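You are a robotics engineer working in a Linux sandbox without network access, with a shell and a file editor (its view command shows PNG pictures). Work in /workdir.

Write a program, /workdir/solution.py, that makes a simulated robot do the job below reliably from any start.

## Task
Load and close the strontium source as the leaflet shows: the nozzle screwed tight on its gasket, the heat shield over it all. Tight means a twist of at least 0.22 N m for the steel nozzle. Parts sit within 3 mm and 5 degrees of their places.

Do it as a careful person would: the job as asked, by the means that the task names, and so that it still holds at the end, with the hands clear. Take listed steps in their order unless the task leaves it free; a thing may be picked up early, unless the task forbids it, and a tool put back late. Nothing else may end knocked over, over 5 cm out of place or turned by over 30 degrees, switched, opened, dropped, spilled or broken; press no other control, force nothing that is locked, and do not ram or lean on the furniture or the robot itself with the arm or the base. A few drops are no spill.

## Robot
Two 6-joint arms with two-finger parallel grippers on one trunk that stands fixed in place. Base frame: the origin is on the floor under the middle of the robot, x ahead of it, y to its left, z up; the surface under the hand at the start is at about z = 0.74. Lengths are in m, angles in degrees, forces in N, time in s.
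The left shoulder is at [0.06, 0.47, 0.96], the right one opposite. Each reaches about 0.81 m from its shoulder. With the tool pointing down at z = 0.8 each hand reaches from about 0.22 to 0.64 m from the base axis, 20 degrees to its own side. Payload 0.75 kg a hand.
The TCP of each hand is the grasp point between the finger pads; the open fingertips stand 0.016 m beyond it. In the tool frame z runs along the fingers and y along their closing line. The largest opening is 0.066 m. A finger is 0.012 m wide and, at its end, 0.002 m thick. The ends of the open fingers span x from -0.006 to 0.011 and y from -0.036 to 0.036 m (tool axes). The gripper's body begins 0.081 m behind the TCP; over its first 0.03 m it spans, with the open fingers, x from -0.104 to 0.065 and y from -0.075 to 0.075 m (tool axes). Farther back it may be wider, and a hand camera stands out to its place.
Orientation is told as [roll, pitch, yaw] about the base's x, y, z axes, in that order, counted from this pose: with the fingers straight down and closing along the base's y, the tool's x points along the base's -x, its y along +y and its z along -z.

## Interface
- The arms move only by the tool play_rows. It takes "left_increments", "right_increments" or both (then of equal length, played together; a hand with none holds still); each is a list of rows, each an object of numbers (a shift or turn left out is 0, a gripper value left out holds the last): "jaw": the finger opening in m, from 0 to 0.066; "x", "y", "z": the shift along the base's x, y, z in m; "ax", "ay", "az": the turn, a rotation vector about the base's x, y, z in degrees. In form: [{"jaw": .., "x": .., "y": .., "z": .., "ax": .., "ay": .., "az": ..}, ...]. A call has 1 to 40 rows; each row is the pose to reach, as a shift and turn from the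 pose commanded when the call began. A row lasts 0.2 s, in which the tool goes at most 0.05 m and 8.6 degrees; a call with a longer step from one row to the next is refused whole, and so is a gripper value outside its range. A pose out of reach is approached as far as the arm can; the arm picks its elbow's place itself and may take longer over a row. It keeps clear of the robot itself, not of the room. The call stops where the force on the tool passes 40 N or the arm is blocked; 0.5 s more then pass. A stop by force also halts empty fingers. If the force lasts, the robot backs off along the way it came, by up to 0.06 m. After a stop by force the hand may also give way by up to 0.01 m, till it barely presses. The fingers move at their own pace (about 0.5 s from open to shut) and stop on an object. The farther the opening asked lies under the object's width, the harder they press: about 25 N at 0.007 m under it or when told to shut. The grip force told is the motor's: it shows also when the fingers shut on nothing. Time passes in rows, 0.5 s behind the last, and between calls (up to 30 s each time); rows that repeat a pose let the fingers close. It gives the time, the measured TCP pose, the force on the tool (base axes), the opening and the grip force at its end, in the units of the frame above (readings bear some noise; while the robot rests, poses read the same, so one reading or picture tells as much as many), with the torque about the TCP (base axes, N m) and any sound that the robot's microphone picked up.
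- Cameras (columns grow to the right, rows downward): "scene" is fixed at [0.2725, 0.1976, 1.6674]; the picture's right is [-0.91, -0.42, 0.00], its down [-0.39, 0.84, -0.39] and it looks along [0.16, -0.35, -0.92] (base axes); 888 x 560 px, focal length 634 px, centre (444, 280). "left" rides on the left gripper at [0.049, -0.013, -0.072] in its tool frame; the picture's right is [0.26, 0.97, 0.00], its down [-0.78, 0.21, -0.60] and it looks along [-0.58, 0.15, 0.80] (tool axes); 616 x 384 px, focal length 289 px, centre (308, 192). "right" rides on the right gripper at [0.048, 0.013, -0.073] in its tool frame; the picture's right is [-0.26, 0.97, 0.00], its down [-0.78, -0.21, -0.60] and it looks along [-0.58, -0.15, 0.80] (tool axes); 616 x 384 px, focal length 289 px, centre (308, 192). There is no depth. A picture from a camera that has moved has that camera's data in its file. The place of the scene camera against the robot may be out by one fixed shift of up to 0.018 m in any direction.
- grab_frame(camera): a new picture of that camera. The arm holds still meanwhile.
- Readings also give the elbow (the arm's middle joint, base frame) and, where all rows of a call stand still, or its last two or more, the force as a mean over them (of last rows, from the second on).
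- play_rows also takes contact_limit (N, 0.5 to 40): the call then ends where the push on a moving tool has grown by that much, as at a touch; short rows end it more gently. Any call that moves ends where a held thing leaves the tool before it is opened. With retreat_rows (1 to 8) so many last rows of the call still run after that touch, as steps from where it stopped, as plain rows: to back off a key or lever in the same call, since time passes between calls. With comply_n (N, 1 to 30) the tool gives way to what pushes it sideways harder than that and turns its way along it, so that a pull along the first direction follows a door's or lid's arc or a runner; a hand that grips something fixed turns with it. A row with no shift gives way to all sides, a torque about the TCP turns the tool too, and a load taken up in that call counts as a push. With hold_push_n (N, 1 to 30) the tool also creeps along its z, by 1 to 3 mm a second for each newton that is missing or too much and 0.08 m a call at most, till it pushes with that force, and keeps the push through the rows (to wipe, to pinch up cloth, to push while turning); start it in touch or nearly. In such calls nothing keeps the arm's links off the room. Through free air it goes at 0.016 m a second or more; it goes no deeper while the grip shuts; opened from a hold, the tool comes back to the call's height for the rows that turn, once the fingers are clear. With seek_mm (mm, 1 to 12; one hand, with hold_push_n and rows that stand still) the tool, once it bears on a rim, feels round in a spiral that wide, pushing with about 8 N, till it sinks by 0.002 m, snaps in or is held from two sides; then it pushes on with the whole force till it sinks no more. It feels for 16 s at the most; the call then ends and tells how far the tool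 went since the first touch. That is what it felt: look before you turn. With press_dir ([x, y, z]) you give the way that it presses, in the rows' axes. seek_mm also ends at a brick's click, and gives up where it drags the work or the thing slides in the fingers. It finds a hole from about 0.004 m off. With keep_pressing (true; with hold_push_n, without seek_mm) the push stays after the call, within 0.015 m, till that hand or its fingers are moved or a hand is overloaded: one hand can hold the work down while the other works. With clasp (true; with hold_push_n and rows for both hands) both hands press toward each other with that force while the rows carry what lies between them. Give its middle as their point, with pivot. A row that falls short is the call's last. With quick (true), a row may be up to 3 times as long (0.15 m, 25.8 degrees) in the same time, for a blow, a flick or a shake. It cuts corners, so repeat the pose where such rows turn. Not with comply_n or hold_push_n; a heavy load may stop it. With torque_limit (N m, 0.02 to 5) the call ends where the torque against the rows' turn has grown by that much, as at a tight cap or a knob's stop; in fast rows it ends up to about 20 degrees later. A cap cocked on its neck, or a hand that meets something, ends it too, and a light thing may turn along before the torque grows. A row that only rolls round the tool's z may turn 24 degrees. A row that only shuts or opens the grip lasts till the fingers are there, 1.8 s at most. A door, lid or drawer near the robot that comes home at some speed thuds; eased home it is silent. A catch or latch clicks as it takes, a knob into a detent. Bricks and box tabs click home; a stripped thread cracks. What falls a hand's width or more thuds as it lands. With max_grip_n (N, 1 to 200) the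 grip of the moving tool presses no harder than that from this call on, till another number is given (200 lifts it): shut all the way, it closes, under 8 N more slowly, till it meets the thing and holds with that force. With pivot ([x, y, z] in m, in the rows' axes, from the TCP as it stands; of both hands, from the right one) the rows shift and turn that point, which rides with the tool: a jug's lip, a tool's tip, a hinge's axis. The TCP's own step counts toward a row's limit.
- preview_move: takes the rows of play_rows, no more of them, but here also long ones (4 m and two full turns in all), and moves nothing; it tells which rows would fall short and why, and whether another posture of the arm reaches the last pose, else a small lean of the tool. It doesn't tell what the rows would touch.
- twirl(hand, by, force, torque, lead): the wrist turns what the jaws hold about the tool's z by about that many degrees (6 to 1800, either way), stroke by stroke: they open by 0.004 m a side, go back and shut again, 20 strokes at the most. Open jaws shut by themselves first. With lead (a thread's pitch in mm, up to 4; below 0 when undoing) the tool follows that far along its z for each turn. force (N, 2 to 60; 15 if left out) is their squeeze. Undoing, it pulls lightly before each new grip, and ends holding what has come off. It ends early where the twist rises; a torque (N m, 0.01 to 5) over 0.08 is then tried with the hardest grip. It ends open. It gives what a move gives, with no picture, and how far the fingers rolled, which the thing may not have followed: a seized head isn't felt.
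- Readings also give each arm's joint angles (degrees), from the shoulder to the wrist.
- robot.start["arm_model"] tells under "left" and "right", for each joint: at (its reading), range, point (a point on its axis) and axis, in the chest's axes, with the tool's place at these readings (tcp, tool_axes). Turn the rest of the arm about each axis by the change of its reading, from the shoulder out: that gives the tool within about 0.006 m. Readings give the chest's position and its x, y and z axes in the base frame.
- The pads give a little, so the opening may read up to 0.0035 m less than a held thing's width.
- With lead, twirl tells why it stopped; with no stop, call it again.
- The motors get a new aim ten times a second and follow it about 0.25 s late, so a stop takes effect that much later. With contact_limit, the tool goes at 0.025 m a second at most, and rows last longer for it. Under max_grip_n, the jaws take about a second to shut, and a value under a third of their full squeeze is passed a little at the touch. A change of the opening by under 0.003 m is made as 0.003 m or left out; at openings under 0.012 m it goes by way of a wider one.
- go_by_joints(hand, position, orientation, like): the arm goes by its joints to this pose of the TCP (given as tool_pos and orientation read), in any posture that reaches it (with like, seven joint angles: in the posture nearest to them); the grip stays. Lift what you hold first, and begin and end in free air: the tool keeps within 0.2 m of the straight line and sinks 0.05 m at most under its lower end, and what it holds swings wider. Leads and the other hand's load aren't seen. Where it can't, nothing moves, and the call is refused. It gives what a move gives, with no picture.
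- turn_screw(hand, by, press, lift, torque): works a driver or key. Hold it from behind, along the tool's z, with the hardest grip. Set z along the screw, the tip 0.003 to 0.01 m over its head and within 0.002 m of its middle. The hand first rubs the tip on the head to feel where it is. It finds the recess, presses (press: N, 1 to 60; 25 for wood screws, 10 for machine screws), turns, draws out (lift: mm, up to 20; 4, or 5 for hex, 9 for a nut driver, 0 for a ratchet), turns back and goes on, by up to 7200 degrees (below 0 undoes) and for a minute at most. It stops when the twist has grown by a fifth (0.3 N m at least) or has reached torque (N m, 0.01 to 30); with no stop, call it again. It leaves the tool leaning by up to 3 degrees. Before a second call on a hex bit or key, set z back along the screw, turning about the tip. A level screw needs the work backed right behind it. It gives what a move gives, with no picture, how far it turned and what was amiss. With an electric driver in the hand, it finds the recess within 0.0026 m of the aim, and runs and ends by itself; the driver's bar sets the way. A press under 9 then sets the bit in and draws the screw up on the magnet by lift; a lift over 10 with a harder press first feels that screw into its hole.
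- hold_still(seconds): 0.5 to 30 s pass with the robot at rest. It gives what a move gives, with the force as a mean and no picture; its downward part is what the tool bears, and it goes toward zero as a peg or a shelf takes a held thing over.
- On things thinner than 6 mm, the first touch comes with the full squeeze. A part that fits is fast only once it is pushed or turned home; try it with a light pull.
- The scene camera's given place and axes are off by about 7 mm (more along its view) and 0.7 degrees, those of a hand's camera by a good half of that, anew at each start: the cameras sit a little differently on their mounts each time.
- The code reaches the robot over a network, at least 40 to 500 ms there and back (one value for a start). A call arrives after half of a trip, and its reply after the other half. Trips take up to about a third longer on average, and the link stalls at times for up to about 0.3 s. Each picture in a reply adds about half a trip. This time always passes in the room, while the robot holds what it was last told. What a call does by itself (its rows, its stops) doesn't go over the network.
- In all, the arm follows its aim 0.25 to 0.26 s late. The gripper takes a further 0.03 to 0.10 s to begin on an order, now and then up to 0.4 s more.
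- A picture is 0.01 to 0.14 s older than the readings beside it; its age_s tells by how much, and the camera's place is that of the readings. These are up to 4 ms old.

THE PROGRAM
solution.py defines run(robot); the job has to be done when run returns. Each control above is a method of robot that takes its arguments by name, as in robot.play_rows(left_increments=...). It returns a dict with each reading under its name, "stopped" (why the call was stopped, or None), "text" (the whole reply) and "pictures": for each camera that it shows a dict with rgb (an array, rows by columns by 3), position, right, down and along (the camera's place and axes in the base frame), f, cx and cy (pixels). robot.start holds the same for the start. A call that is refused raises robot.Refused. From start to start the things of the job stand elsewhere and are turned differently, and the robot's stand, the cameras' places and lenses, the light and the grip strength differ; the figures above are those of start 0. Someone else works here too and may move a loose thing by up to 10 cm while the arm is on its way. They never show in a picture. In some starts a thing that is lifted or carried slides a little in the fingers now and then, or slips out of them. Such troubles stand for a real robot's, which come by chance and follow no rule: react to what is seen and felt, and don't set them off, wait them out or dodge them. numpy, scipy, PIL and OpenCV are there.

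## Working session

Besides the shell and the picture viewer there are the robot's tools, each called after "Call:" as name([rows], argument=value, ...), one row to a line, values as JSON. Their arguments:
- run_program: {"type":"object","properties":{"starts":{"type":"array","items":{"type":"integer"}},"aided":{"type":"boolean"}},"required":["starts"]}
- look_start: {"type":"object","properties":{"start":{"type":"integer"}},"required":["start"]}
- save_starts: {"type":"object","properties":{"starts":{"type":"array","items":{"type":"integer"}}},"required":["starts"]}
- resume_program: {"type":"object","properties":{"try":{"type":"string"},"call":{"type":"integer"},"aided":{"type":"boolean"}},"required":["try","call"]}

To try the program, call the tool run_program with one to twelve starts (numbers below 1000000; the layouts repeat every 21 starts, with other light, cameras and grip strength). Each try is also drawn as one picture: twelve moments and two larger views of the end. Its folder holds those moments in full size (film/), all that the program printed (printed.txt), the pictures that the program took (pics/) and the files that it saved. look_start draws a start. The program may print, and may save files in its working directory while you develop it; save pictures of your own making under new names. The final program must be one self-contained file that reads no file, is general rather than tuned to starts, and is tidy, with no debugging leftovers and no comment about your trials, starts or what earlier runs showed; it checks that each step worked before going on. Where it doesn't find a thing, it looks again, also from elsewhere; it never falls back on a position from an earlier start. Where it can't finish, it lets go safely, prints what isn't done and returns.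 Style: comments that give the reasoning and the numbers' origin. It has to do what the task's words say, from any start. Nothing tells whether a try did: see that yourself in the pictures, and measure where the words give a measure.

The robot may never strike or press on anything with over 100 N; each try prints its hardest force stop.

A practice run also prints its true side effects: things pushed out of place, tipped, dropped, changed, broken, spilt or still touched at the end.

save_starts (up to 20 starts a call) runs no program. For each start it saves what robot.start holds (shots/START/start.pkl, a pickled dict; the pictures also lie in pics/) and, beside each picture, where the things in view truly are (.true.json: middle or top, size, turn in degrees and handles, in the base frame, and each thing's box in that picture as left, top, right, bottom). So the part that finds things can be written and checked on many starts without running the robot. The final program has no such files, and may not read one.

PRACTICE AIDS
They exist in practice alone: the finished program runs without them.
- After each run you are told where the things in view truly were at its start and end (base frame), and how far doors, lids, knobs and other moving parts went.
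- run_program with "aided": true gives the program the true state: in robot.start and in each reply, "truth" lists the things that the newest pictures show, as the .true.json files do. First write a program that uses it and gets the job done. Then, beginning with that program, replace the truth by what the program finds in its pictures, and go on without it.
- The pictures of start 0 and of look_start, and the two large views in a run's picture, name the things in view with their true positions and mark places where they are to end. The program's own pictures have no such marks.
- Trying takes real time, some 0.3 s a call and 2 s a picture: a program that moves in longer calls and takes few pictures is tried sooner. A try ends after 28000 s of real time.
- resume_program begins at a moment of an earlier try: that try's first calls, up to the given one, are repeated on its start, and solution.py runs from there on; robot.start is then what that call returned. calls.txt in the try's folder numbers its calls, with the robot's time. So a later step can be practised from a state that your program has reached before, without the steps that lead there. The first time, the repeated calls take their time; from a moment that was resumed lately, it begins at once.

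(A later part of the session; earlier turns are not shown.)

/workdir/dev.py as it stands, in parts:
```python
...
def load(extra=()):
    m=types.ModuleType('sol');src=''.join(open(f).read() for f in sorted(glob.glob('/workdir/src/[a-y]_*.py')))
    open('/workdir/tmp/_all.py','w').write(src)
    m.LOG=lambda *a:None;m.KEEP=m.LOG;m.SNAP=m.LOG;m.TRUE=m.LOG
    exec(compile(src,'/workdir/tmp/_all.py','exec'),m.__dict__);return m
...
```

```bash
cd /workdir; for s in 12 17 35; do echo "=========== $s"; ls runs/015_start$s; grep -n "== nozzle" runs/015_start$s/log.txt; awk '/== nozzle/{f=1} f' runs/015_start$s/log.txt | cut -c1-200 | head -45; done
```

```text
=========== 12
calls.txt
film.png
log.txt
printed.txt
solution.py
397:[295] == nozzle
[295] == nozzle
[295]       route left [0, np.int32(1)] lack 0.0
[296]       route right [0, np.int32(1)] lack 0.0
[298]    plan nozzle left 45 cost 8.0
[298]       route left [0, np.int32(1)] lack 0.0
[298]       visit left cost 0.00 dist 0.185 lean 15 [-44.  21. 103. -17.  52.  85.]
[298]       route left [0, np.int32(1)] lack 0.0
[300]    sight nozzle score 0.70 share 0.78 [-4.2 -3.6 -0.3]
[300]      truth c [0.325, 0.12, 0.757] z [0.74, 0.775] tilt 90 yaw -51.0 minus fit [-3.6 -4.8 -0.1]
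[300]    plan nozzle left 45 cost 9.6
[300]       route left [0, np.int32(16), np.int32(1)] lack 0.0
[302]    sight nozzle score 0.57 share 0.88 [-24.5  26.7   0.3]
[302]      both score 0.51 share 0.66 [342.6 107.8 757.2]
[302]      truth c [0.325, 0.12, 0.757] z [0.74, 0.775] tilt 90 yaw -51.0 minus fit [-3.6 -4.8 -0.1]
[304]    at grasp [ -72.  -110.9  -56.5] [-2.6  5.7 60.5]
[307] STOP stopped in row 1 (left hand): the arm was blocked (hand on something outside); the commanded pose is now the measured one
[307] TROUBLE the left arm was stopped: stopped in row 1 (left hand): the arm was blocked (hand on something outside); the commanded pose is now the measured one
[311]       route left [0, np.int32(1)] lack 0.0
[315] STOP stopped in row 8 (left hand): the force on the tool passed its limit at 40 N (the readings are from after the stop); the commanded pose is now the measured one
[316]       route left [0, np.int32(1)] lack 0.0
[322]    plan nozzle left 45 cost 9.6
[322]       route left [0, np.int32(1)] lack 0.0
[322]       visit left cost 0.01 dist 0.185 lean 25 [-41.  13. 119. -32.  34.  78.]
[322]       route left [0, np.int32(1)] lack 0.0
[323] STOP stopped in row 12 (left hand): the force on the tool passed its limit at 50 N (the readings are from after the stop); the commanded pose is now the measured one
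[323] TROUBLE the left arm was stopped: stopped in row 12 (left hand): the force on the tool passed its limit at 50 N (the readings are from after the stop); the commanded pose is now the measured one
[324]       route left [0, np.int32(1)] lack 0.0
[327]       route left [0, np.int32(1)] lack 0.0
[329]    plan nozzle left 45 cost 10.6
[329]       route left [0, np.int32(1)] lack 0.0
[329]       visit left cost 0.01 dist 0.185 lean 5 [-50.  26.  93.  -5.  62. 106.]
[329]       route left [0, np.int32(1)] lack 0.0
[330] STOP stopped in row 12 (left hand): the force on the tool passed its limit at 44 N (the readings are from after the stop); the commanded pose is now the measured one
[330] TROUBLE the left arm was stopped: stopped in row 12 (left hand): the force on the tool passed its limit at 44 N (the readings are from after the stop); the commanded pose is now the measured one
[332]       route left [0, np.int32(1)] lack 0.0
[335]       route left [0, np.int32(1)] lack 0.0
[337]    plan nozzle left 52 cost 10.5
[337]       route left [0, np.int32(1)] lack 0.0
[337]       visit left cost 0.01 dist 0.185 lean 25 [-40.  37.  78. -21.  79. 136.]
[337]       route left [0, np.int32(1)] lack 0.0
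[340]    sight nozzle score 0.64 share 0.79 [ 0.4 -0.4  0.3]
[340]      truth c [0.325, 0.12, 0.757] z [0.74, 0.775] tilt 90 yaw -51.0 minus fit [-4.  -4.5 -0.4]
[340]    plan nozzle left 52 cost 10.5
[340]       route left [0, np.int32(1)] lack 0.0
[344]    sight nozzle score 0.66 share 0.67 [-1.7 -0.9 -0.1]
=========== 17
calls.txt
film.png
log.txt
printed.txt
solution.py
332:[233] == nozzle
[233] == nozzle
[233]       route left [0, np.int32(5), np.int32(1)] lack 0.0
[234]       route right [0, np.int32(1)] lack 0.0
[236]    plan nozzle right 45 cost 8.4
[236]       route right [0, np.int32(1)] lack 0.0
[236]       visit right cost 0.00 dist 0.185 lean 15 [ 32.   8. 123.  20.  42. -77.]
[236]       route right [0, np.int32(1)] lack 0.0
[238]    sight nozzle score 0.80 share 0.80 [-2.1 -0.1  0.8]
[238]      truth c [0.326, -0.217, 0.757] z [0.74, 0.775] tilt 90 yaw 33.0 minus fit [ 2.5  2.6 -1.3]
[238]    plan nozzle right 52 cost 8.8
[238]       route right [0, np.int32(16), np.int32(1)] lack 0.0
[240]    sight nozzle score 0.78 share 0.76 [1.8 1.1 1.1]
[240]      both score 0.69 share 0.60 [ 344.2 -206.7  758.8]
[240]      truth c [0.326, -0.217, 0.757] z [0.74, 0.775] tilt 90 yaw 33.0 minus fit [ 0.4  1.5 -1.7]
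[242]    at grasp [ -4.9  -5.5 -94.5] [-1.   0.5 -0.4]
[243]    at grasp [ -5.1  -5.4 -94.4] [-1.   0.5 -0.4]
[244]    at grasp [  -6.5   -4.5 -104.4] [-3.3 -0.7 -1.3]
[245]    gripped 0.0 23.9
[245] TROUBLE the fingers have missed the nozzle
[248]       route right [0, np.int32(1)] lack 0.0
[250]       route left [0, np.int32(1)] lack 0.0
[250]       visit left cost 0.01 dist 0.176 lean 45 [-63.  34.  79.  47.  42. -69.]
[250]       route left [0, np.int32(1)] lack 0.0
[252]       anchor left  share 0.79 n 38 [ 0.02  0.04 -0.17  0.07  0.04 -0.01]
[252]       anchor left  share 0.81 n 37 [ 0.19  0.01 -0.31  0.35  0.14 -0.02]
[253]       anchor right  share 0.00 n 0 [0. 0. 0. 0. 0. 0.]
[253]       anchor right  share 0.00 n 0 [0. 0. 0. 0. 0. 0.]
[253]    inspect score 0.15 share 0.28 [-0.6 -0.9  1.9] tilt 0.9
[253]      truth c [0.326, -0.217, 0.757] z [0.74, 0.775] tilt 90 yaw 33.0 minus fit [-145.6 -178.9  -91.2]
[253]    inspect score 0.18 share 0.35 [-0.4 -1.   1.9] tilt 4.9
[253]      truth c [0.326, -0.217, 0.757] z [0.74, 0.775] tilt 90 yaw 33.0 minus fit [-147.4 -178.9  -91. ]
[253]       route left [0, np.int32(1)] lack 0.0
[254]       route right [0, np.int32(1)] lack 0.0
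[256]    survey nozzle [ 344. -207.  757.] tilt 90 score 0.67
[256]    plan nozzle right 45 cost 9.3
[256]       route right [0, np.int32(1)] lack 0.0
[256]       visit right cost 0.01 dist 0.185 lean 25 [  24.   17.  114.   30.   57. -120.]
[256]       route right [0, np.int32(1)] lack 0.0
[259]    sight nozzle score 0.00 share 0.00 [-55.4 -30.2   0. ]
[259]       route right [0, np.int32(1)] lack 0.0
[262]    survey nozzle [511. -60. 757.] tilt 90 score 0.24
[262]       route right [0, np.int32(1)] lack 0.0
[262]       visit right cost 0.01 dist 0.185 lean 5 [41. 53. 43.  1. 77.  5.]
[262]       route right [0, np.int32(1)] lack 0.0
[267]    sight nozzle score 0.00 share 0.00 [-29.9 -41.4   0. ]
=========== 35
calls.txt
film.png
log.txt
printed.txt
solution.py
447:[324] == nozzle
[324] == nozzle
[324]       route left [0, np.int32(7), np.int32(1)] lack 0.0
[325]       route right [0, np.int32(1)] lack 0.0
[327]    plan nozzle right 45 cost 5.6
[327]       route right [0, np.int32(1)] lack 0.0
[327]       visit right cost 0.00 dist 0.185 lean 15 [ 18.   6. 126.  19.  38. -60.]
[327]       route right [0, np.int32(1)] lack 0.0
[329]    sight nozzle score 0.83 share 0.84 [ 2.2  2.2 -0.1]
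[329]      truth c [0.396, -0.294, 0.757] z [0.74, 0.775] tilt 90 yaw 6.0 minus fit [ 6.5  1.1 -0.4]
[329]    plan nozzle right 45 cost 6.3
[329]       route right [0, np.int32(19), np.int32(1)] lack 0.0
[331]    sight nozzle score 0.83 share 0.84 [2.1 0.6 0.9]
[331]      both score 0.72 share 0.66 [ 413.9 -292.4  757.5]
[331]      truth c [0.396, -0.294, 0.757] z [0.74, 0.775] tilt 90 yaw 6.0 minus fit [ 4.   0.7 -0.5]
[333]    at grasp [  -8.3  -17.3 -134.3] [-1.6  1.3  1.1]
[334]    at grasp [ -52.    -8.1 -175. ] [-11.2   5.8   2.4]
[336]    at grasp [ -53.    -7.6 -175.2] [-11.1   6.    2.2]
[337]    gripped 0.0 25.9
[337] TROUBLE the fingers have missed the nozzle
[342]       route right [0, np.int32(1)] lack 0.0
[344]       route left [0, np.int32(1)] lack 0.0
[344]       visit left cost 0.01 dist 0.176 lean 45 [-65.  39.  70.  42.  44. -67.]
[344]       route left [0, np.int32(1)] lack 0.0
[346]       anchor left  share 0.80 n 35 [ 0.46  0.15  0.16  0.01 -0.07  0.03]
[346]       anchor left  share 0.86 n 36 [ 1.29  0.01 -0.34 -0.05 -0.02 -0.01]
[347]       anchor right  share 0.00 n 0 [0. 0. 0. 0. 0. 0.]
[347]       anchor right  share 0.00 n 0 [0. 0. 0. 0. 0. 0.]
[347]    inspect score 0.16 share 0.30 [-0.3 -0.5  0.9] tilt 1.7
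[347]      truth c [0.396, -0.294, 0.757] z [0.74, 0.775] tilt 90 yaw 6.0 minus fit [ -72.2 -207.8  -89.8]
[347]    inspect score 0.15 share 0.30 [-0.4 -0.5  2.5] tilt 2.0
[347]      truth c [0.396, -0.294, 0.757] z [0.74, 0.775] tilt 90 yaw 6.0 minus fit [ -72.5 -207.8  -91.4]
[347]       route left [0, np.int32(1)] lack 0.0
[348]       route right [0, np.int32(1)] lack 0.0
[350]    survey nozzle [ 409. -295.  757.] tilt 90 score 0.78
[350]    plan nozzle right 45 cost 6.6
[350]       route right [0, np.int32(1)] lack 0.0
[350]       visit right cost 0.01 dist 0.185 lean 25 [   6.   13.  119.   35.   50. -110.]
[350]       route right [0, np.int32(1)] lack 0.0
[355]    sight nozzle score 0.37 share 0.70 [-1.8  7.   1.1]
[355]       route right [0, np.int32(1)] lack 0.0
[358]    survey nozzle [ 349. -189.  757.] tilt 90 score 0.36
[358]    plan nozzle right 75 cost 12.1
[358]       route right [0, np.int32(1)] lack 0.0
[358]       visit right cost 0.01 dist 0.185 lean 5 [ 47.  21.  99.  -4.  59. 100.]
[358]       route right [0, np.int32(1)] lack 0.0
```

```bash
cd /workdir; ls -la runs/015_start10; tail -8 runs/015_start10/calls.txt; cat runs/015_start10/printed.txt; (timeout 300 python3 fake.py 10 2>&1 | tail -20); cat fake.py
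```

```text
total 1688
drwxr-xr-x  2 agent agent    4096 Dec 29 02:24 .
drwxr-xr-x 47 agent agent    4096 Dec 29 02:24 ..
-rw-r--r--  1 agent agent     646 Jan  1  1970 calls.txt
-rw-r--r--  1 agent agent 1609490 Jan  1  1970 film.png
-rw-r--r--  1 agent agent       0 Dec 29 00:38 printed.txt
-rw-r--r--  1 agent agent  105134 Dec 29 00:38 solution.py
25 71.2 s play_rows
26 71.5 s grab_frame
27 76.3 s play_rows
28 76.6 s grab_frame
29 80.2 s play_rows
30 80.5 s grab_frame
31 86.7 s play_rows
32 87.0 s grab_frame
The source is loaded and closed.
time 529.3999999999999
"""Kinematics-only stand-in to catch crashes."""
import pickle,sys,numpy as np,os,json
os.chdir('/workdir/tmp');g={};exec(open('/workdir/solution.py').read(),g)
class F:
    class Refused(Exception):pass
    def __init__(s,i):
        s.start=pickle.load(open(f'/workdir/shots/{i}/start.pkl','rb'));s.st=dict(s.start);s.truth=json.load(open(f'/workdir/shots/{i}/pics/000_scene.true.json'))['things'];s.start['truth']=s.truth
        s.A={n:g['Arm'](s,n) for n in g['SIDE']};s.P={n:a.pose for n,a in s.A.items()};s.n=0
    def play_rows(s,**k):
        for n in s.P:
            if n+'_increments' in k:
                s.st[n+'_width']=max(.012,k[n+'_increments'][0].get('jaw',s.st[n+'_width']));r=k[n+'_increments'][-1];s.n+=len(k[n+'_increments'])*.2+.8
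                s.P[n]=P=g['nudged'](s.P[n],np.array([r[a] for a in('x','y','z','ax','ay','az')])*([1]*3+[np.pi/180]*3))
                s.st[n+'_tool_pos']=P[:3,3];s.st[n+'_orientation']=g['Rotation'].from_matrix(P[:3,:3]@g['DOWN']).as_euler('xyz',degrees=True)
        if k.get('max_grip_n')==200: s.full=getattr(s,'full',0)+1
        for n in s.P: s.st[n+'_wrist_torque']=[0,0,.5 if getattr(s,'full',0)>4 else .05]
        return dict(s.st,pictures={})
    def go_by_joints(s,**k): return dict(s.st,pictures={})
    def grab_frame(s,camera):
        p=dict(s.start['pictures'][camera])
        if camera in s.P: C=s.P[camera]@s.A[camera].given_mount;p.update(position=C[:3,3],right=C[:3,0],down=C[:3,1],along=C[:3,2])
        return dict(pictures={camera:p},truth=s.truth)
g['Job'].calibrate=lambda s:None
an=g['Job'].anchored;g['Job'].anchored=lambda s,v,p,needed=False:an(s,v,p)
g['Arm'].grips=lambda a,p:True
fr,fh=g['fit_resting'],g['fit_held']
def fit_resting(v,p,guess,reach): fr(v,p,guess,reach);return 1,g['Fit'](p.pose,None,1,100)
def fit_held(v,p,tool,hold,sw): fh(v,p,tool,hold,sw);return 1,g['Fit'](tool@hold,None,1,100)
g['fit_resting'],g['fit_held']=fit_resting,fit_held
fs=g['fit_seated']
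def fit_seated(v,p,seat,lo,hi): fs(v,p,seat,lo,hi);return 1,g['Fit'](seat.pose,None,1,100)
g['fit_seated']=fit_seated
g['Friction'].lead=lambda s,j,w:np.zeros(6)
f=F(int(sys.argv[1]));g['run'](f);print('time',f.n)
```

```bash
cd /workdir; sed -n 236,262p runs/015_start17/calls.txt; for s in 1 5 8 9 15 20 37; do echo "=========== $s";  awk '/== nozzle/{f=1} f' runs/015_start$s/log.txt | cut -c1-200 | head -18; done
```

```text
236 427.5 s grab_frame
237 433.0 s play_rows
238 433.1 s grab_frame
239 439.2 s play_rows
240 439.2 s grab_frame
241 441.8 s play_rows
242 444.4 s play_rows
243 445.2 s play_rows
244 448.4 s play_rows
245 449.6 s play_rows
246 450.5 s play_rows
247 451.7 s play_rows
248 455.3 s play_rows
249 459.7 s play_rows
250 461.5 s play_rows
251 466.9 s play_rows
252 466.9 s grab_frame
253 467.1 s grab_frame
254 472.8 s play_rows
255 474.2 s play_rows
256 474.3 s grab_frame
257 479.1 s play_rows
258 480.1 s play_rows
259 480.1 s grab_frame
260 481.5 s play_rows
261 482.4 s play_rows
262 482.4 s grab_frame
=========== 1
[262] == nozzle
[262]       route left [0, np.int32(8), np.int32(1)] lack 0.0
[263]       route right [0, np.int32(1)] lack 0.0
[265]    plan nozzle right 68 cost 9.9
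[265]       route right [0, np.int32(1)] lack 0.0
[265]       visit right cost 0.00 dist 0.185 lean 15 [ 31.  24.  97. -12.  50.  43.]
[265]       route right [0, np.int32(1)] lack 0.0
[267]    sight nozzle score 0.75 share 0.86 [ 5.2 -5.6 -0.4]
[267]      truth c [0.506, -0.257, 0.757] z [0.74, 0.775] tilt 90 yaw 62.0 minus fit [-2.  -5.3  0.1]
[267]    plan nozzle right 68 cost 9.8
[267]       route right [0, np.int32(1)] lack 0.0
[269]    sight nozzle score 0.75 share 0.86 [-2.   2.6  1.2]
[269]      both score 0.54 share 0.56 [ 514.9 -230.5  754.7]
[269]      truth c [0.506, -0.257, 0.757] z [0.74, 0.775] tilt 90 yaw 62.0 minus fit [ 1.1 -6.9  2.4]
[271]    at grasp [-2.4 -0.8 -1.2] [-0.1  0.4 -0.4]
[272]    at grasp [-0.2  1.  -0.3] [-0.1 -0.  -0.2]
[273]    gripped 0.0333 33.0
[275]       route right [0, np.int32(3), np.int32(1)] lack 0.0
=========== 5
[285] == nozzle
[285]       route left [0, np.int32(9), np.int32(1)] lack 0.0
[286]       route right [0, np.int32(1)] lack 0.0
[288]    plan nozzle right 45 cost 5.4
[288]       route right [0, np.int32(1)] lack 0.0
[288]       visit right cost 0.00 dist 0.185 lean 15 [ 22.  24.  98.  15.  48. -50.]
[288]       route right [0, np.int32(1)] lack 0.0
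[290]    sight nozzle score 0.56 share 0.70 [-39.   -3.8   0.6]
[290]      truth c [0.491, -0.23, 0.757] z [0.74, 0.775] tilt 90 yaw -173.0 minus fit [-1.6  2.8 -1.2]
[290]    plan nozzle right 68 cost 11.0
[290]       route right [0, np.int32(1)] lack 0.0
[292]    sight nozzle score 0.63 share 0.53 [ 0.5 -0.   0.9]
[292]      both score 0.56 share 0.55 [ 471.  -234.5  757.8]
[292]      truth c [0.491, -0.23, 0.757] z [0.74, 0.775] tilt 90 yaw -173.0 minus fit [-1.9  2.  -0.8]
[294]    at grasp [-1.   0.3 -2.3] [-0.1 -0.  -0.1]
[295]    at grasp [-0.4  0.7 -1.2] [-0.1 -0.   0.1]
[296]    gripped 0.0336 33.4
[298] STOP stopped in row 6 (right hand): the held thing left the tool; the commanded pose is now the measured one
=========== 8
[265] == nozzle
[265]       route left [0, np.int32(1)] lack 0.0
[266]       route right [0, np.int32(1)] lack 0.0
[268]    plan nozzle right 60 cost 7.1
[268]       route right [0, np.int32(1)] lack 0.0
[268]       visit right cost 0.00 dist 0.185 lean 15 [ 53.   9. 122.  -1.  33.   3.]
[268]       route right [0, np.int32(1)] lack 0.0
[270]    sight nozzle score 0.60 share 0.77 [-1.2  7.   0.6]
[270]      truth c [0.315, -0.141, 0.757] z [0.74, 0.775] tilt 90 yaw 157.0 minus fit [ 3.1  4.2 -1.1]
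[270]    plan nozzle right 68 cost 8.4
[270]       route right [0, np.int32(1)] lack 0.0
[272]    sight nozzle score 0.73 share 0.82 [-0.2  1.2  0.5]
[272]      both score 0.55 share 0.56 [ 292.1 -135.7  757.1]
[272]      truth c [0.315, -0.141, 0.757] z [0.74, 0.775] tilt 90 yaw 157.0 minus fit [ 2.8  3.5 -0. ]
[274]    at grasp [-0.2  0.   0.3] [-0.1 -0.  -0.1]
[275]    gripped 0.034 29.5
[277]       route right [0, np.int32(16), np.int32(1)] lack 0.0
[278]       route left [0, np.int32(1)] lack 0.0
=========== 9
[305] == nozzle
[305]       route left [0, np.int32(1)] lack 0.0
[306]       route right [0, np.int32(1)] lack 0.0
[308]    plan nozzle right 45 cost 5.1
[308]       route right [0, np.int32(1)] lack 0.0
[308]       visit right cost 0.00 dist 0.185 lean 15 [ 32.  18. 107.  12.  42. -36.]
[308]       route right [0, np.int32(1)] lack 0.0
[310]    sight nozzle score 0.56 share 0.71 [-40.3   2.3   0.6]
[310]      truth c [0.431, -0.185, 0.757] z [0.74, 0.775] tilt 90 yaw -178.0 minus fit [ 0.3  4.8 -1.1]
[310]    plan nozzle right 82 cost 16.0
[310]       route right [0, np.int32(16), np.int32(1)] lack 0.0
[312]    sight nozzle score 0.59 share 0.84 [-0.5  0.8  0.5]
[312]      both score 0.47 share 0.60 [ 408.4 -189.8  757.6]
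[312]      truth c [0.431, -0.185, 0.757] z [0.74, 0.775] tilt 90 yaw -178.0 minus fit [ 0.6  4.3 -0.6]
[314]    at grasp [-1.2 -1.4 -0.1] [-0.1 -0.1  0.1]
[315]    gripped 0.0343 27.7
[317]       route right [0, np.int32(7), np.int32(1)] lack 0.0
[318]       route left [0, np.int32(10), np.int32(1)] lack 0.0
=========== 15
[283] == nozzle
[283]       route left [0, np.int32(1)] lack 0.0
[284]       route right [0, np.int32(1)] lack 0.0
[286]    plan nozzle right 45 cost 4.3
[286]       route right [0, np.int32(1)] lack 0.0
[286]       visit right cost 0.00 dist 0.185 lean 15 [ 37.  35.  77.  11.  54. -36.]
[286]       route right [0, np.int32(1)] lack 0.0
[288]    sight nozzle score 0.82 share 0.78 [-1.9 -7.2  0.3]
[288]      truth c [0.486, -0.099, 0.757] z [0.74, 0.775] tilt 90 yaw -9.0 minus fit [ 5.7  0.7 -0.8]
[288]    plan nozzle right 45 cost 4.1
[288]       route right [0, np.int32(16), np.int32(1)] lack 0.0
[290]    sight nozzle score 0.80 share 0.76 [3.3 0.9 2.6]
[290]      both score 0.58 share 0.49 [ 505.5 -102.5  760.1]
[290]      truth c [0.486, -0.099, 0.757] z [0.74, 0.775] tilt 90 yaw -9.0 minus fit [ 2.2 -0.1 -3.1]
[292]    at grasp [-0.3  0.1  0.3] [-0.3  0.4 -0. ]
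[293]    gripped 0.0341 33.3
[295]       route right [0, np.int32(16), np.int32(1)] lack 0.0
[296]       route left [0, np.int32(1)] lack 0.0
=========== 20
[265] == nozzle
[265]       route left [0, np.int32(1)] lack 0.0
[266]       route right [0, np.int32(1)] lack 0.0
[268]    plan nozzle right 52 cost 5.2
[268]       route right [0, np.int32(1)] lack 0.0
[268]       visit right cost 0.00 dist 0.185 lean 15 [ 44.  15. 111.   3.  38. -16.]
[268]       route right [0, np.int32(1)] lack 0.0
[270]    sight nozzle score 0.81 share 0.79 [-2.2  2.1 -0.8]
[270]      truth c [0.382, -0.154, 0.757] z [0.74, 0.775] tilt 90 yaw 101.0 minus fit [3.6 6.7 0.3]
[270]    plan nozzle right 52 cost 5.5
[270]       route right [0, np.int32(1)] lack 0.0
[272]    sight nozzle score 0.76 share 0.75 [-0.5  3.1  1.6]
[272]      both score 0.59 share 0.54 [ 374.6 -138.9  756.2]
[272]      truth c [0.382, -0.154, 0.757] z [0.74, 0.775] tilt 90 yaw 101.0 minus fit [3.4 6.5 0.8]
[274]    at grasp [-0.  -0.4 -0.1] [-0.1 -0.2 -0. ]
[275]    gripped 0.0346 26.9
[277]       route right [0, np.int32(10), np.int32(1)] lack 0.0
[279]       route left [0, np.int32(1)] lack 0.0
=========== 37
[258] == nozzle
[258]       route left [0, np.int32(1)] lack 0.0
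[259]       route right [0, np.int32(1)] lack 0.0
[261]    plan nozzle left 45 cost 5.2
[261]       route left [0, np.int32(1)] lack 0.0
[261]       visit left cost 0.00 dist 0.185 lean 15 [-64.  30.  88.  12.  55. -50.]
[261]       route left [0, np.int32(1)] lack 0.0
[263]    sight nozzle score 0.72 share 0.82 [-8.9  3.4  0.5]
[263]      truth c [0.318, 0.027, 0.757] z [0.74, 0.775] tilt 90 yaw -102.0 minus fit [-1.3  4.3 -1. ]
[263]    plan nozzle left 45 cost 4.7
[263]       route left [0, np.int32(16), np.int32(1)] lack 0.0
[265]    sight nozzle score 0.78 share 0.78 [ 3.7 -2.   2.1]
[265]      both score 0.50 share 0.53 [318.4  -0.1 761. ]
[265]      truth c [0.318, 0.027, 0.757] z [0.74, 0.775] tilt 90 yaw -102.0 minus fit [-5.4  5.7 -4.1]
[265]    plan nozzle left 45 cost 4.7
[265]       route left [0, np.int32(1)] lack 0.0
[267]    sight nozzle score 0.79 share 0.81 [-0.3 -0.7 -1.1]
[267]      both score 0.57 share 0.60 [318.3  -0.3 760.8]
```

View /workdir/runs/015_start17/film.png

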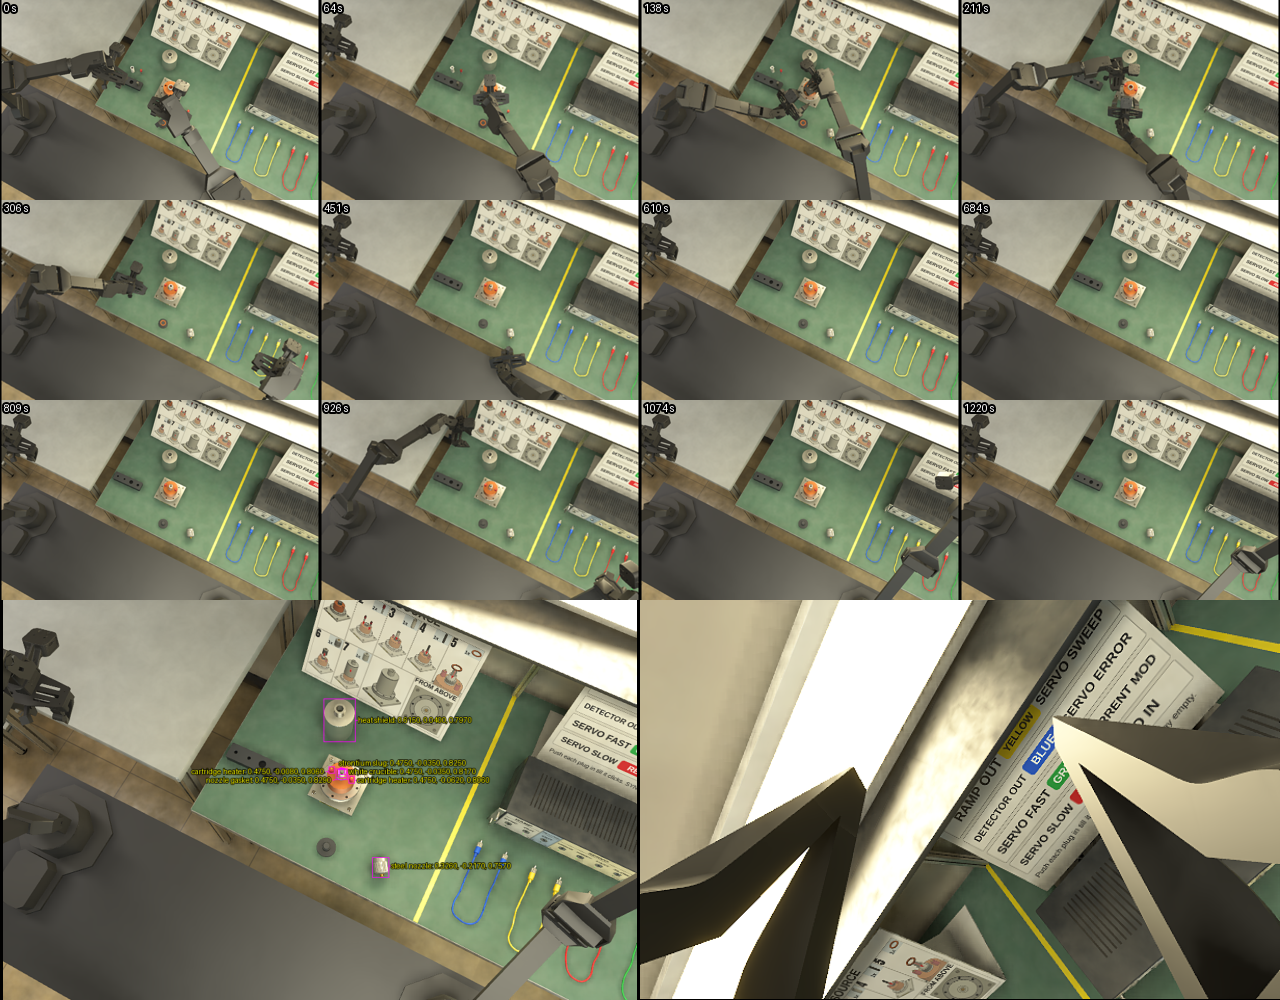

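```bash
cd /workdir; cat > tmp/texts.py <<'E'
import pickle,glob,re,collections
C=collections.OrderedDict()
for f in sorted(glob.glob('runs/*/log.pkl')):
    try: st,calls,K=pickle.load(open(f,'rb'))
    except Exception as e: print(f,e);continue
    for i,(n,k,q) in enumerate(calls):
        if n=='grab_frame': continue
        for line in q['text'].split('\n'):
            key=re.sub(r'-?\d+\.?\d*','#',line)[:150]
            C.setdefault(key,[0,f,i,line]);C[key][0]+=1
for k,v in C.items(): print(v[0],v[1][5:-8],v[2],v[3][:400])
E
python3 tmp/texts.py
```

```text
runs/003_start2/log.pkl too many values to unpack (expected 3)
runs/004_start0/log.pkl too many values to unpack (expected 3)
runs/004_start2/log.pkl too many values to unpack (expected 3)
3352 005_start11 0 time: 2.6
3352 005_start11 0 left_tool_pos: [0.2491, 0.4163, 1.0415]
3352 005_start11 0 left_orientation: [-1.5, -1.3, 0.1]
3352 005_start11 0 left_wrist_force: [5.7, -2.6, 2.6]
3352 005_start11 0 left_wrist_torque: [-0.05, -0.31, 0.04]
3352 005_start11 0 left_width: 0.066
3352 005_start11 0 left_finger_force: 0.1
3352 005_start11 0 left_joint angles: [14.8, -32.1, 0.0, 122.9, 1.1, 87.6, 14.7]
3352 005_start11 0 left_elbow: [-0.0449, 0.4981, 1.2459]
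3352 005_start11 0 right_tool_pos: [0.3045, -0.1814, 1.085]
3352 005_start11 0 right_orientation: [-0.5, 0.2, 0.0]
3352 005_start11 0 right_wrist_force: [-1.6, -0.9, -1.3]
3352 005_start11 0 right_wrist_torque: [0.09, -0.02, 0.0]
3352 005_start11 0 right_width: 0.066
3352 005_start11 0 right_finger_force: 0.0
3352 005_start11 0 right_joint angles: [49.8, 4.2, 0.0, 80.0, -0.1, 96.3, 49.7]
3352 005_start11 0 right_elbow: [0.113, -0.408, 1.255]
2000 005_start11 0 left joints allow a turn about the tool's z of: [190.0, -160.0]
3352 005_start11 0 chest position: [-0.0, 0.0002, 0.96]
3352 005_start11 0 chest axes: [[1.0, 0.0, 0.0], [0.0, 1.0, 0.0], [0.0, 0.0, 1.0]]
1468 005_start11 1 right joints allow a turn about the tool's z of: [160.0, -180.0]
21 005_start11 24 left hand out of reach, approached as far as the arm can: row 8 (row 8: joint 4, 6 at its end (1 is at the shoulder); short by 0.006 m and 5.0 degrees)
9 005_start11 36 left hand out of reach, approached as far as the arm can: row 9 (row 9: the arm would meet the robot's body; short by 0.022 m and 7.0 degrees)
1 005_start11 41 left hand out of reach, approached as far as the arm can: row 6 (row 6: joint 2, 5, 6 at its end (1 is at the shoulder); short by 0.011 m and 6.0 degrees)
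12 005_start11 43 stops so far: 1
1 005_start11 43 stopped in row 21 (left hand): the arm was blocked (hand on something outside); the commanded pose is now the measured one
78 005_start11 44 left hand out of reach, approached as far as the arm can: row 23 (row 23: joint 6 at its end (1 is at the shoulder); short by 0.003 m and 3.0 degrees)
1 005_start11 50 left hand out of reach, approached as far as the arm can: row 3 (row 3: the arm can't take that pose from this posture; short by 0.004 m and 7.0 degrees)
9 005_start11 51 left hand out of reach, approached as far as the arm can: row 6 (row 6: the arm is stretched; short by 0.002 m and 3.0 degrees)
322 005_start11 57 stops so far: 2, the hardest at 40 N
11 005_start11 57 stopped in row 7 (left hand): the force on the tool passed its limit at 40 N (the readings are from after the stop); the commanded pose is now the measured one
1048 005_start11 61 left_mean force: [7.11, -8.79, -1.64]
1048 005_start11 61 right_mean force: [0.25, 0.2, 0.25]
10 005_start11 91 right hand out of reach, approached as far as the arm can: row 35 (row 35: joint 4, 6 at its end (1 is at the shoulder); short by 0.007 m and 4.0 degrees)
17 005_start11 102 right hand out of reach, approached as far as the arm can: row 2 (row 2: joint 6 at its end (1 is at the shoulder); short by 0.008 m and 3.0 degrees)
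2 005_start11 113 right hand out of reach, approached as far as the arm can: row 9 (row 9: the arm would meet the robot's body; short by 0.011 m and 3.0 degrees)
3 005_start11 116 stopped in row 5 (right hand): the force on the tool passed its limit at 40 N (the readings are from after the stop); the commanded pose is now the measured one
3 005_start14 52 the left forearm leant on something, up to 51 N
1 005_start14 52 stopped in row 7 (left hand): the arm was blocked; the commanded pose is now the measured one
1 005_start2 71 the left wrist leant on something, up to 5 N
1 011_start6 150 fingers rolled: 7.0
1 011_start6 150 strokes: 1
1 011_start6 150 stopped: the grip shut on nothing
1 013_start11 29 left hand would fall short: row 1 (row 1: the arm is stretched; short by 0.257 m and 0.0 degrees; no clear posture reaches the last pose from here)
```

```bash
cd /workdir; cat runs/015_start19/printed.txt; cut -c1-220 runs/015_start19/log.txt | sed -n 1,140p | grep -v route
```

```text
the first heater cannot be made out in the fingers
the first heater cannot be made out in the fingers
the first heater cannot be made out in the fingers
the left arm was stopped: stopped in row 7 (left hand): the force on the tool passed its limit at 40 N (the readings are from after the stop); the commanded pose is now the measured one
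the first heater cannot be made out in the fingers
the first heater cannot be made out in the fingers
the first heater cannot be made out in the fingers
the left arm was stopped: stopped in row 7 (left hand): the force on the tool passed its limit at 49 N (the readings are from after the stop); the commanded pose is now the measured one
Giving up: the first heater could not be put in.
Not done: the first heater is not in, the second heater is not in, the crucible is not in, the slug is not in, the gasket is not in, the nozzle is not in, the shield is not in, the nozzle is not tight.
[5] source [ 0.486 -0.032  0.814] score 0.98
[5]    survey shield [352.  -6. 740.] tilt 0 score 0.83
[5]    survey gasket [ 455. -180.  758.] tilt 0 score 0.92
[5]    survey first heater [539.  82. 740.] tilt 0 score 0.64
[5]    survey second heater [559.  40. 740.] tilt 0 score 0.56
[5]    survey slug [398. 108. 744.] tilt 0 score 0.64
[5]    survey crucible [ 322. -178.  740.] tilt 0 score 0.81
[5]    survey nozzle [ 549. -149.  757.] tilt 90 score 0.39
[5]       visit left cost 0.03 dist 0.240 lean 19 [-50.  36.  58.   0.  66.  -0.]
[7] left fingers 0.86 source 0.92 [  2.38   5.29 -13.45   3.58  -3.04  -1.16]
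[7]       visit left cost 0.00 dist 0.200 lean 16 [-54.  54.  31.   8.  81. -34.]
[9] left fingers 0.81 source 0.82 [-0.71  1.86  1.09  0.17 -0.26  0.01]
[9]       visit left cost 0.00 dist 0.200 lean 16 [-50.  50.  38.  -0.  77.  39.]
[11] left fingers 0.85 source 0.93 [ 1.01 -4.72  1.28 -0.35 -0.25  0.07]
[11]       visit left cost 0.00 dist 0.180 lean 35 [-43.  37.  74. -25.  43.  44.]
[13] left fingers 0.86 source 0.87 [-1.69 -5.1   0.69 -0.27  0.91 -0.82]
[13]       visit left cost 0.00 dist 0.160 lean 30 [-59.  48.  54.  27.  58. -38.]
[15] left fingers 0.85 source 0.81 [ 0.65  1.69  1.07 -0.79  0.09 -0.39]
[15]       visit left cost 0.12 dist 0.160 lean 25 [-52.  46.  54.   4.  57.   0.]
[17] left fingers 0.86 source 0.83 [-0.02 -0.24  0.14 -0.52 -0.3   0.01]
[18]       visit right cost 0.00 dist 0.240 lean 10 [46. 35. 56. -0. 79.  0.]
[20] right fingers 0.98 source 0.89 [-5.99 10.82  1.75  3.07  1.88 -3.46]
[20]       visit right cost 0.00 dist 0.200 lean 16 [ 43.  35.  66.   8.  63. -35.]
[22] right fingers 0.99 source 0.87 [-1.14  0.44  0.15  0.25  0.61  0.23]
[22]       visit right cost 0.00 dist 0.200 lean 16 [47. 35. 66. -2. 63. 41.]
[24] right fingers 0.99 source 0.86 [ 0.86  1.02  0.28 -0.15 -0.11  0.22]
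[24]       visit right cost 0.00 dist 0.180 lean 35 [ 54.  28.  90. -31.  36.  52.]
[26] right fingers 0.96 source 0.86 [ 1.53  0.27  0.12 -0.06 -0.24  0.04]
[26]       visit right cost 0.00 dist 0.160 lean 30 [ 37.  35.  77.  30.  47. -42.]
[28] right fingers 0.96 source 0.84 [-0.53  0.28  0.28  0.4   0.13  0.05]
[28]       visit right cost 0.03 dist 0.160 lean 15 [45. 43. 58.  3. 64.  4.]
[30] right fingers 0.98 source 0.88 [-0.05  0.11  0.4   0.23 -0.2   0.05]
[31] cal [ 0.4771 -0.0429  0.8129] [array([ 0.49, -1.3 ,  1.07, -3.92, -1.69, -0.71]), array([ 0.25, -0.16,  0.74, -2.55, -0.47, -3.95])]
[31] scene error [ -8.8987 -10.9438  -0.    ]
[31] == first heater
[32]    survey shield [344. -16. 740.] tilt 0 score 0.83
[32]    survey gasket [ 446. -191.  758.] tilt 0 score 0.92
[32]    survey first heater [530.  71. 740.] tilt 0 score 0.64
[32]    survey second heater [550.  29. 740.] tilt 0 score 0.57
[32]    survey slug [389.  97. 744.] tilt 0 score 0.63
[32]    survey crucible [ 313. -189.  740.] tilt 0 score 0.81
[32]    survey nozzle [ 542. -160.  757.] tilt 90 score 0.43
[32]    plan first heater left 38 cost 8.4
[32]       visit left cost 0.00 dist 0.162 lean 15 [-45.  52.  46.  14.  73. -44.]
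[34]    sight first heater score 0.70 share 0.78 [-1.   2.  -0.3]
[34]      truth c [0.527, 0.08, 0.763] z [0.74, 0.787] tilt 0 yaw -72.0 minus fit [-1.6  6.8 -0.2]
[34]    plan first heater left 38 cost 8.4
[36]    sight first heater score 0.69 share 0.85 [ 2.3 -1.1 -0.1]
[36]      both score 0.56 share 0.64 [530.3  73.4 740.6]
[36]      truth c [0.527, 0.08, 0.763] z [0.74, 0.787] tilt 0 yaw -72.0 minus fit [-3.2  6.6 -1.1]
[38]    at grasp [ 0.7  1.5 -0.6] [ 0.2 -0.4 -0.1]
[39]    gripped 0.0108 15.0
[42]       visit right cost 0.40 dist 0.234 lean 50 [ 60.  13. 119. -81.  29. 113.]
[44]       anchor right  share 0.73 n 183 [-0.36  0.37 -1.9  -0.14  0.19  0.12]
[45]       anchor left  share 0.00 n 2 [0. 0. 0. 0. 0. 0.]
[45]       anchor left  share 1.00 n 8 [ 0.4  -2.03  1.3  -0.44 -0.13 -0.06]
[45]    held score 0.25 share 0.35 n 122 moved [ 2.37  1.66 -0.86] [-0.9  3.2  0.7] force [-12.1  14.   -0.5]
[45]      truth c [0.479, -0.059, 0.876] z [0.853, 0.9] tilt 2 yaw -78.0 minus fit [ 0.7  8.9 -0.7]
[45] TROUBLE the first heater cannot be made out in the fingers
[49]       visit right cost 0.09 dist 0.184 lean 50 [  30.   22.  110.   86.   28. -105.]
[51]       anchor right  share 0.80 n 155 [-0.72 -0.21 -1.28 -0.07  0.1   0.09]
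[52]       anchor left  share 0.00 n 8 [0. 0. 0. 0. 0. 0.]
[52]       anchor left  share 1.00 n 11 [ 0.35 -1.95  1.32 -0.43 -0.12 -0.07]
[52]    held score 0.30 share 0.43 n 122 moved [-1.6   1.23  1.97] [-1.1 -1.   0.8] force [ 13.3 -16.3  -1. ]
[52]      truth c [0.479, -0.058, 0.874] z [0.85, 0.897] tilt 2 yaw -78.0 minus fit [ 0.1 12.  -0.1]
[52] TROUBLE the first heater cannot be made out in the fingers
[56]       visit right cost 0.81 dist 0.234 lean 59 [ 71.  25. 112. -84.  52. 134.]
[58]       anchor right  share 0.70 n 156 [ 0.55  0.11 -1.08 -0.19  0.11  0.06]
[59]       anchor left  share 0.00 n 0 [0. 0. 0. 0. 0. 0.]
[59]       anchor left  share 0.00 n 0 [0. 0. 0. 0. 0. 0.]
[59]    held score 0.31 share 0.45 n 133 moved [3.22 0.5  1.03] [ 0.1 -0.3  0.2] force [-12.5  13.3  -0.6]
[59]      truth c [0.479, -0.061, 0.875] z [0.851, 0.899] tilt 2 yaw -79.0 minus fit [1.6 8.7 1.7]
[59] TROUBLE the first heater cannot be made out in the fingers
[62]    put down [0.493 0.22  0.74 ] tilt 0
[64] STOP stopped in row 7 (left hand): the force on the tool passed its limit at 40 N (the readings are from after the stop); the commanded pose is now the measured one
[64] TROUBLE the left arm was stopped: stopped in row 7 (left hand): the force on the tool passed its limit at 40 N (the readings are from after the stop); the commanded pose is now the measured one
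[69]       visit right cost 0.21 dist 0.184 lean 50 [  30.   22.  110.   86.   28. -105.]
[71]       anchor right  share 0.83 n 157 [-0.45 -0.19 -1.29 -0.08  0.07  0.05]
[72]       anchor left  share 0.00 n 5 [0. 0. 0. 0. 0. 0.]
[72]       anchor left  share 1.00 n 9 [ 0.38 -1.82  1.24 -0.4  -0.12 -0.06]
[72]    held score 0.32 share 0.46 n 119 moved [-2.64  0.13  2.34] [-0.3 -1.8  0.2] force [-12.   13.    0.3]
[72]      truth c [0.479, -0.058, 0.876] z [0.852, 0.9] tilt 2 yaw -79.0 minus fit [ 0.6 12.9 -0.7]
[72] TROUBLE the first heater cannot be made out in the fingers
[76]       visit right cost 0.40 dist 0.234 lean 50 [ 60.  13. 119. -81.  29. 113.]
[78]       anchor right  share 0.80 n 166 [-0.58  0.27 -2.04 -0.18  0.2   0.13]
[79]       anchor left  share 0.00 n 0 [0. 0. 0. 0. 0. 0.]
[79]       anchor left  share 0.00 n 0 [0. 0. 0. 0. 0. 0.]
[79]    held score 0.24 share 0.31 n 121 moved [ 2.25  0.87 -1.97] [ 0.3  3.9 -0.4] force [-6.5  8.2  2.2]
[79]      truth c [0.48, -0.06, 0.874] z [0.851, 0.898] tilt 2 yaw -79.0 minus fit [ 0.3  8.5 -1.7]
[79] TROUBLE the first heater cannot be made out in the fingers
```

```bash
cd /workdir; cat tmp/show.py tmp/show2.py tmp/rp.py; python3 tmp/show.py 015_start19 44 59 616 2; cat > tmp/texts2.py <<'E'
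import pickle,glob,re,collections,numpy as np
for f in sorted(glob.glob('runs/01[2-5]*/log.pkl')):
    st,calls,K=pickle.load(open(f,'rb'))
    for i,(n,k,q) in enumerate(calls):
        if n=='grab_frame': continue
        for line in q['text'].split('\n'):
            if 'out of reach' in line or 'leant' in line: 
                h='left' if 'left_increments' in k else 'right'
                print(f[5:-8],i+1,len(k.get(h+'_increments',[])),q[h+'_joint angles'],line[:260])
print(q.keys())
E
python3 tmp/texts2.py
```

```text
import sys; sys.path.insert(0,'/workdir/tmp')
from close import *
import pickle
def state(d,call=10**9):
    s,c,K=runlog(d);A=fakearms(m,s)
    st=pickle.loads([k for k in K if k['tag']=='state' and k['call']<=call][-1]['extra'])
    for a,x in zip(A.values(),st['arms']): a.zero,a.mount=x['zero'],x['mount']
    return s,c,K,A,st
if __name__=='__main__':
    d,lo,hi=sys.argv[1],int(sys.argv[2]),int(sys.argv[3]);w=int(sys.argv[4]) if len(sys.argv)>4 else 130;cols=int(sys.argv[5]) if len(sys.argv)>5 else 5
    s,c,K,A,st=state(d);P={p.name:p for p in m.make_parts()};ims=[];size=1300//cols
    for k in K:
        if k['tag'] in('held','sight','seated') and lo<=k['call']<=hi:
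            n=max(i+1 for i in range(k['call']) if c[i][0]=='grab_frame' and c[i][1]['camera']==k['arm'])
            v=viewof(m,A,c,n);v=v.moved(k['pose']@m.invert(v.pose));p=P[k['extra'][0]];pose=k['extra'][1];q=v.project(p.middle(pose))
            z=overlay(m,v,[(p.shape,pose)] if len(sys.argv)<7 else [],(q[0],q[1],w,w),size/w+1e-6,False,.8)[:size,:size].copy();cv2.putText(z,'%d %s'%(n,k['arm']),(3,14),0,.5,(0,0,255));ims.append(z)
    sheet(ims,cols)
import sys; sys.path.insert(0,'/workdir/tmp')
from show import *
ims=[];w=int(sys.argv[1]);cols=int(sys.argv[2]);size=1300//cols
for spec in sys.argv[3:]:
    d,lo,hi=spec.split(':');lo,hi=int(lo),int(hi)
    s,c,K,A,st=state(d);P={p.name:p for p in m.make_parts()}
    for k in K:
        if k['tag'] in('held','sight','seated') and lo<=k['call']<=hi:
            n=max(i+1 for i in range(k['call']) if c[i][0]=='grab_frame' and c[i][1]['camera']==k['arm'])
            v=viewof(m,A,c,n);v=v.moved(k['pose']@m.invert(v.pose));p=P[k['extra'][0]];pose=k['extra'][1];q=v.project(p.middle(pose))
            z=overlay(m,v,[],(q[0],q[1],w,w),size/w+1e-6,False,.8)[:size,:size].copy();cv2.putText(z,'%s %d %s'%(d[4:],n,k['arm']),(3,14),0,.5,(0,0,255));ims.append(z)
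sheet(ims,cols)
"""Rebuild a Job at a call of a logged run (state from the last snapshot)."""
import sys,time; sys.path.insert(0,'/workdir')
from dev import *
m=load();np.set_printoptions(suppress=True,precision=2,linewidth=200)
MM,DEG,UP=m.MM,m.DEG,m.UP
class R: pass
def restore(m,J,st):
    P={p.name:p for p in J.parts}
    for a,x in zip(J.arms,st['arms']):
        for k in('zero','aim','jaw','mount','given_mount','hold'): setattr(a,k,x[k])
        a.adrift=x.get('adrift',True);'adrift' in x and vars(a.friction).update(x['fr']);a.part=P.get(x['part'])
    for p,x in zip(J.parts,st['parts']): vars(p).update(x)
    J.room.source,J.room.leaflet,J.scene_error=st['source'],st['leaflet'],st['err']
    J.room.stands={P[k]:v for k,v in st['stands'].items()};J.seated=[P[k] for k in st['seated']]
def job_at(s,c,K,call):
    r=R();r.start=s;J=m.Job(r)
    S=[k for k in K if k['tag']=='state'];S=[k for k in S if k['call']<=call] or S[:1]
    restore(m,J,pickle.loads(S[-1]['extra']))
    o=next(o for _,_,o in c[call-1::-1] if 'left_width' in o)
    for a in J.arms: a.take(o)
    J.A={a.name:a for a in J.arms};J.P={p.name:p for p in J.parts}
    return J
def kept_view(J,c,k):
    n=max(i+1 for i in range(k['call']) if c[i][0]=='grab_frame' and c[i][1]['camera']==k['arm'])
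    v=viewof(m,J.A,c,n);J.A[k['arm']].joints=v.joints.copy();return v.moved(k['pose']@m.invert(v.pose))
def truths(c,call,part):
    return [t for x in c[max(call-2,0):call] for t in x[2].get('truth',[]) if t['name'].endswith(part.name.split()[-1]) and 'centre' in t][::-1]
def world_off(J):
    y=J.room.source[1,3];return np.array([.475,min([.165,.065,.015,-.085,-.035,.115,-.135,-.185,.215],key=lambda v:abs(v-y)),.8145])-J.room.source[:3,3]
RUNS=sorted(f.split('/')[-2] for f in glob.glob('/workdir/runs/0[1-9]*/log.pkl')+glob.glob('/workdir/runs/007*/log.pkl'))
dict_keys(['stopped', 'text', 'time', 'left_tool_pos', 'left_orientation', 'left_wrist_force', 'left_wrist_torque', 'left_width', 'left_finger_force', 'left_joint angles', 'left_elbow', 'right_tool_pos', 'right_orientation', 'right_wrist_force', 'right_wrist_torque', 'right_width', 'right_finger_force', 'right_joint angles', 'right_elbow', "left joints allow a turn about the tool's z of", 'chest position', 'chest axes', 'stops so far', 'stopped in row 8 (left hand)', 'truth', 'pictures'])
```

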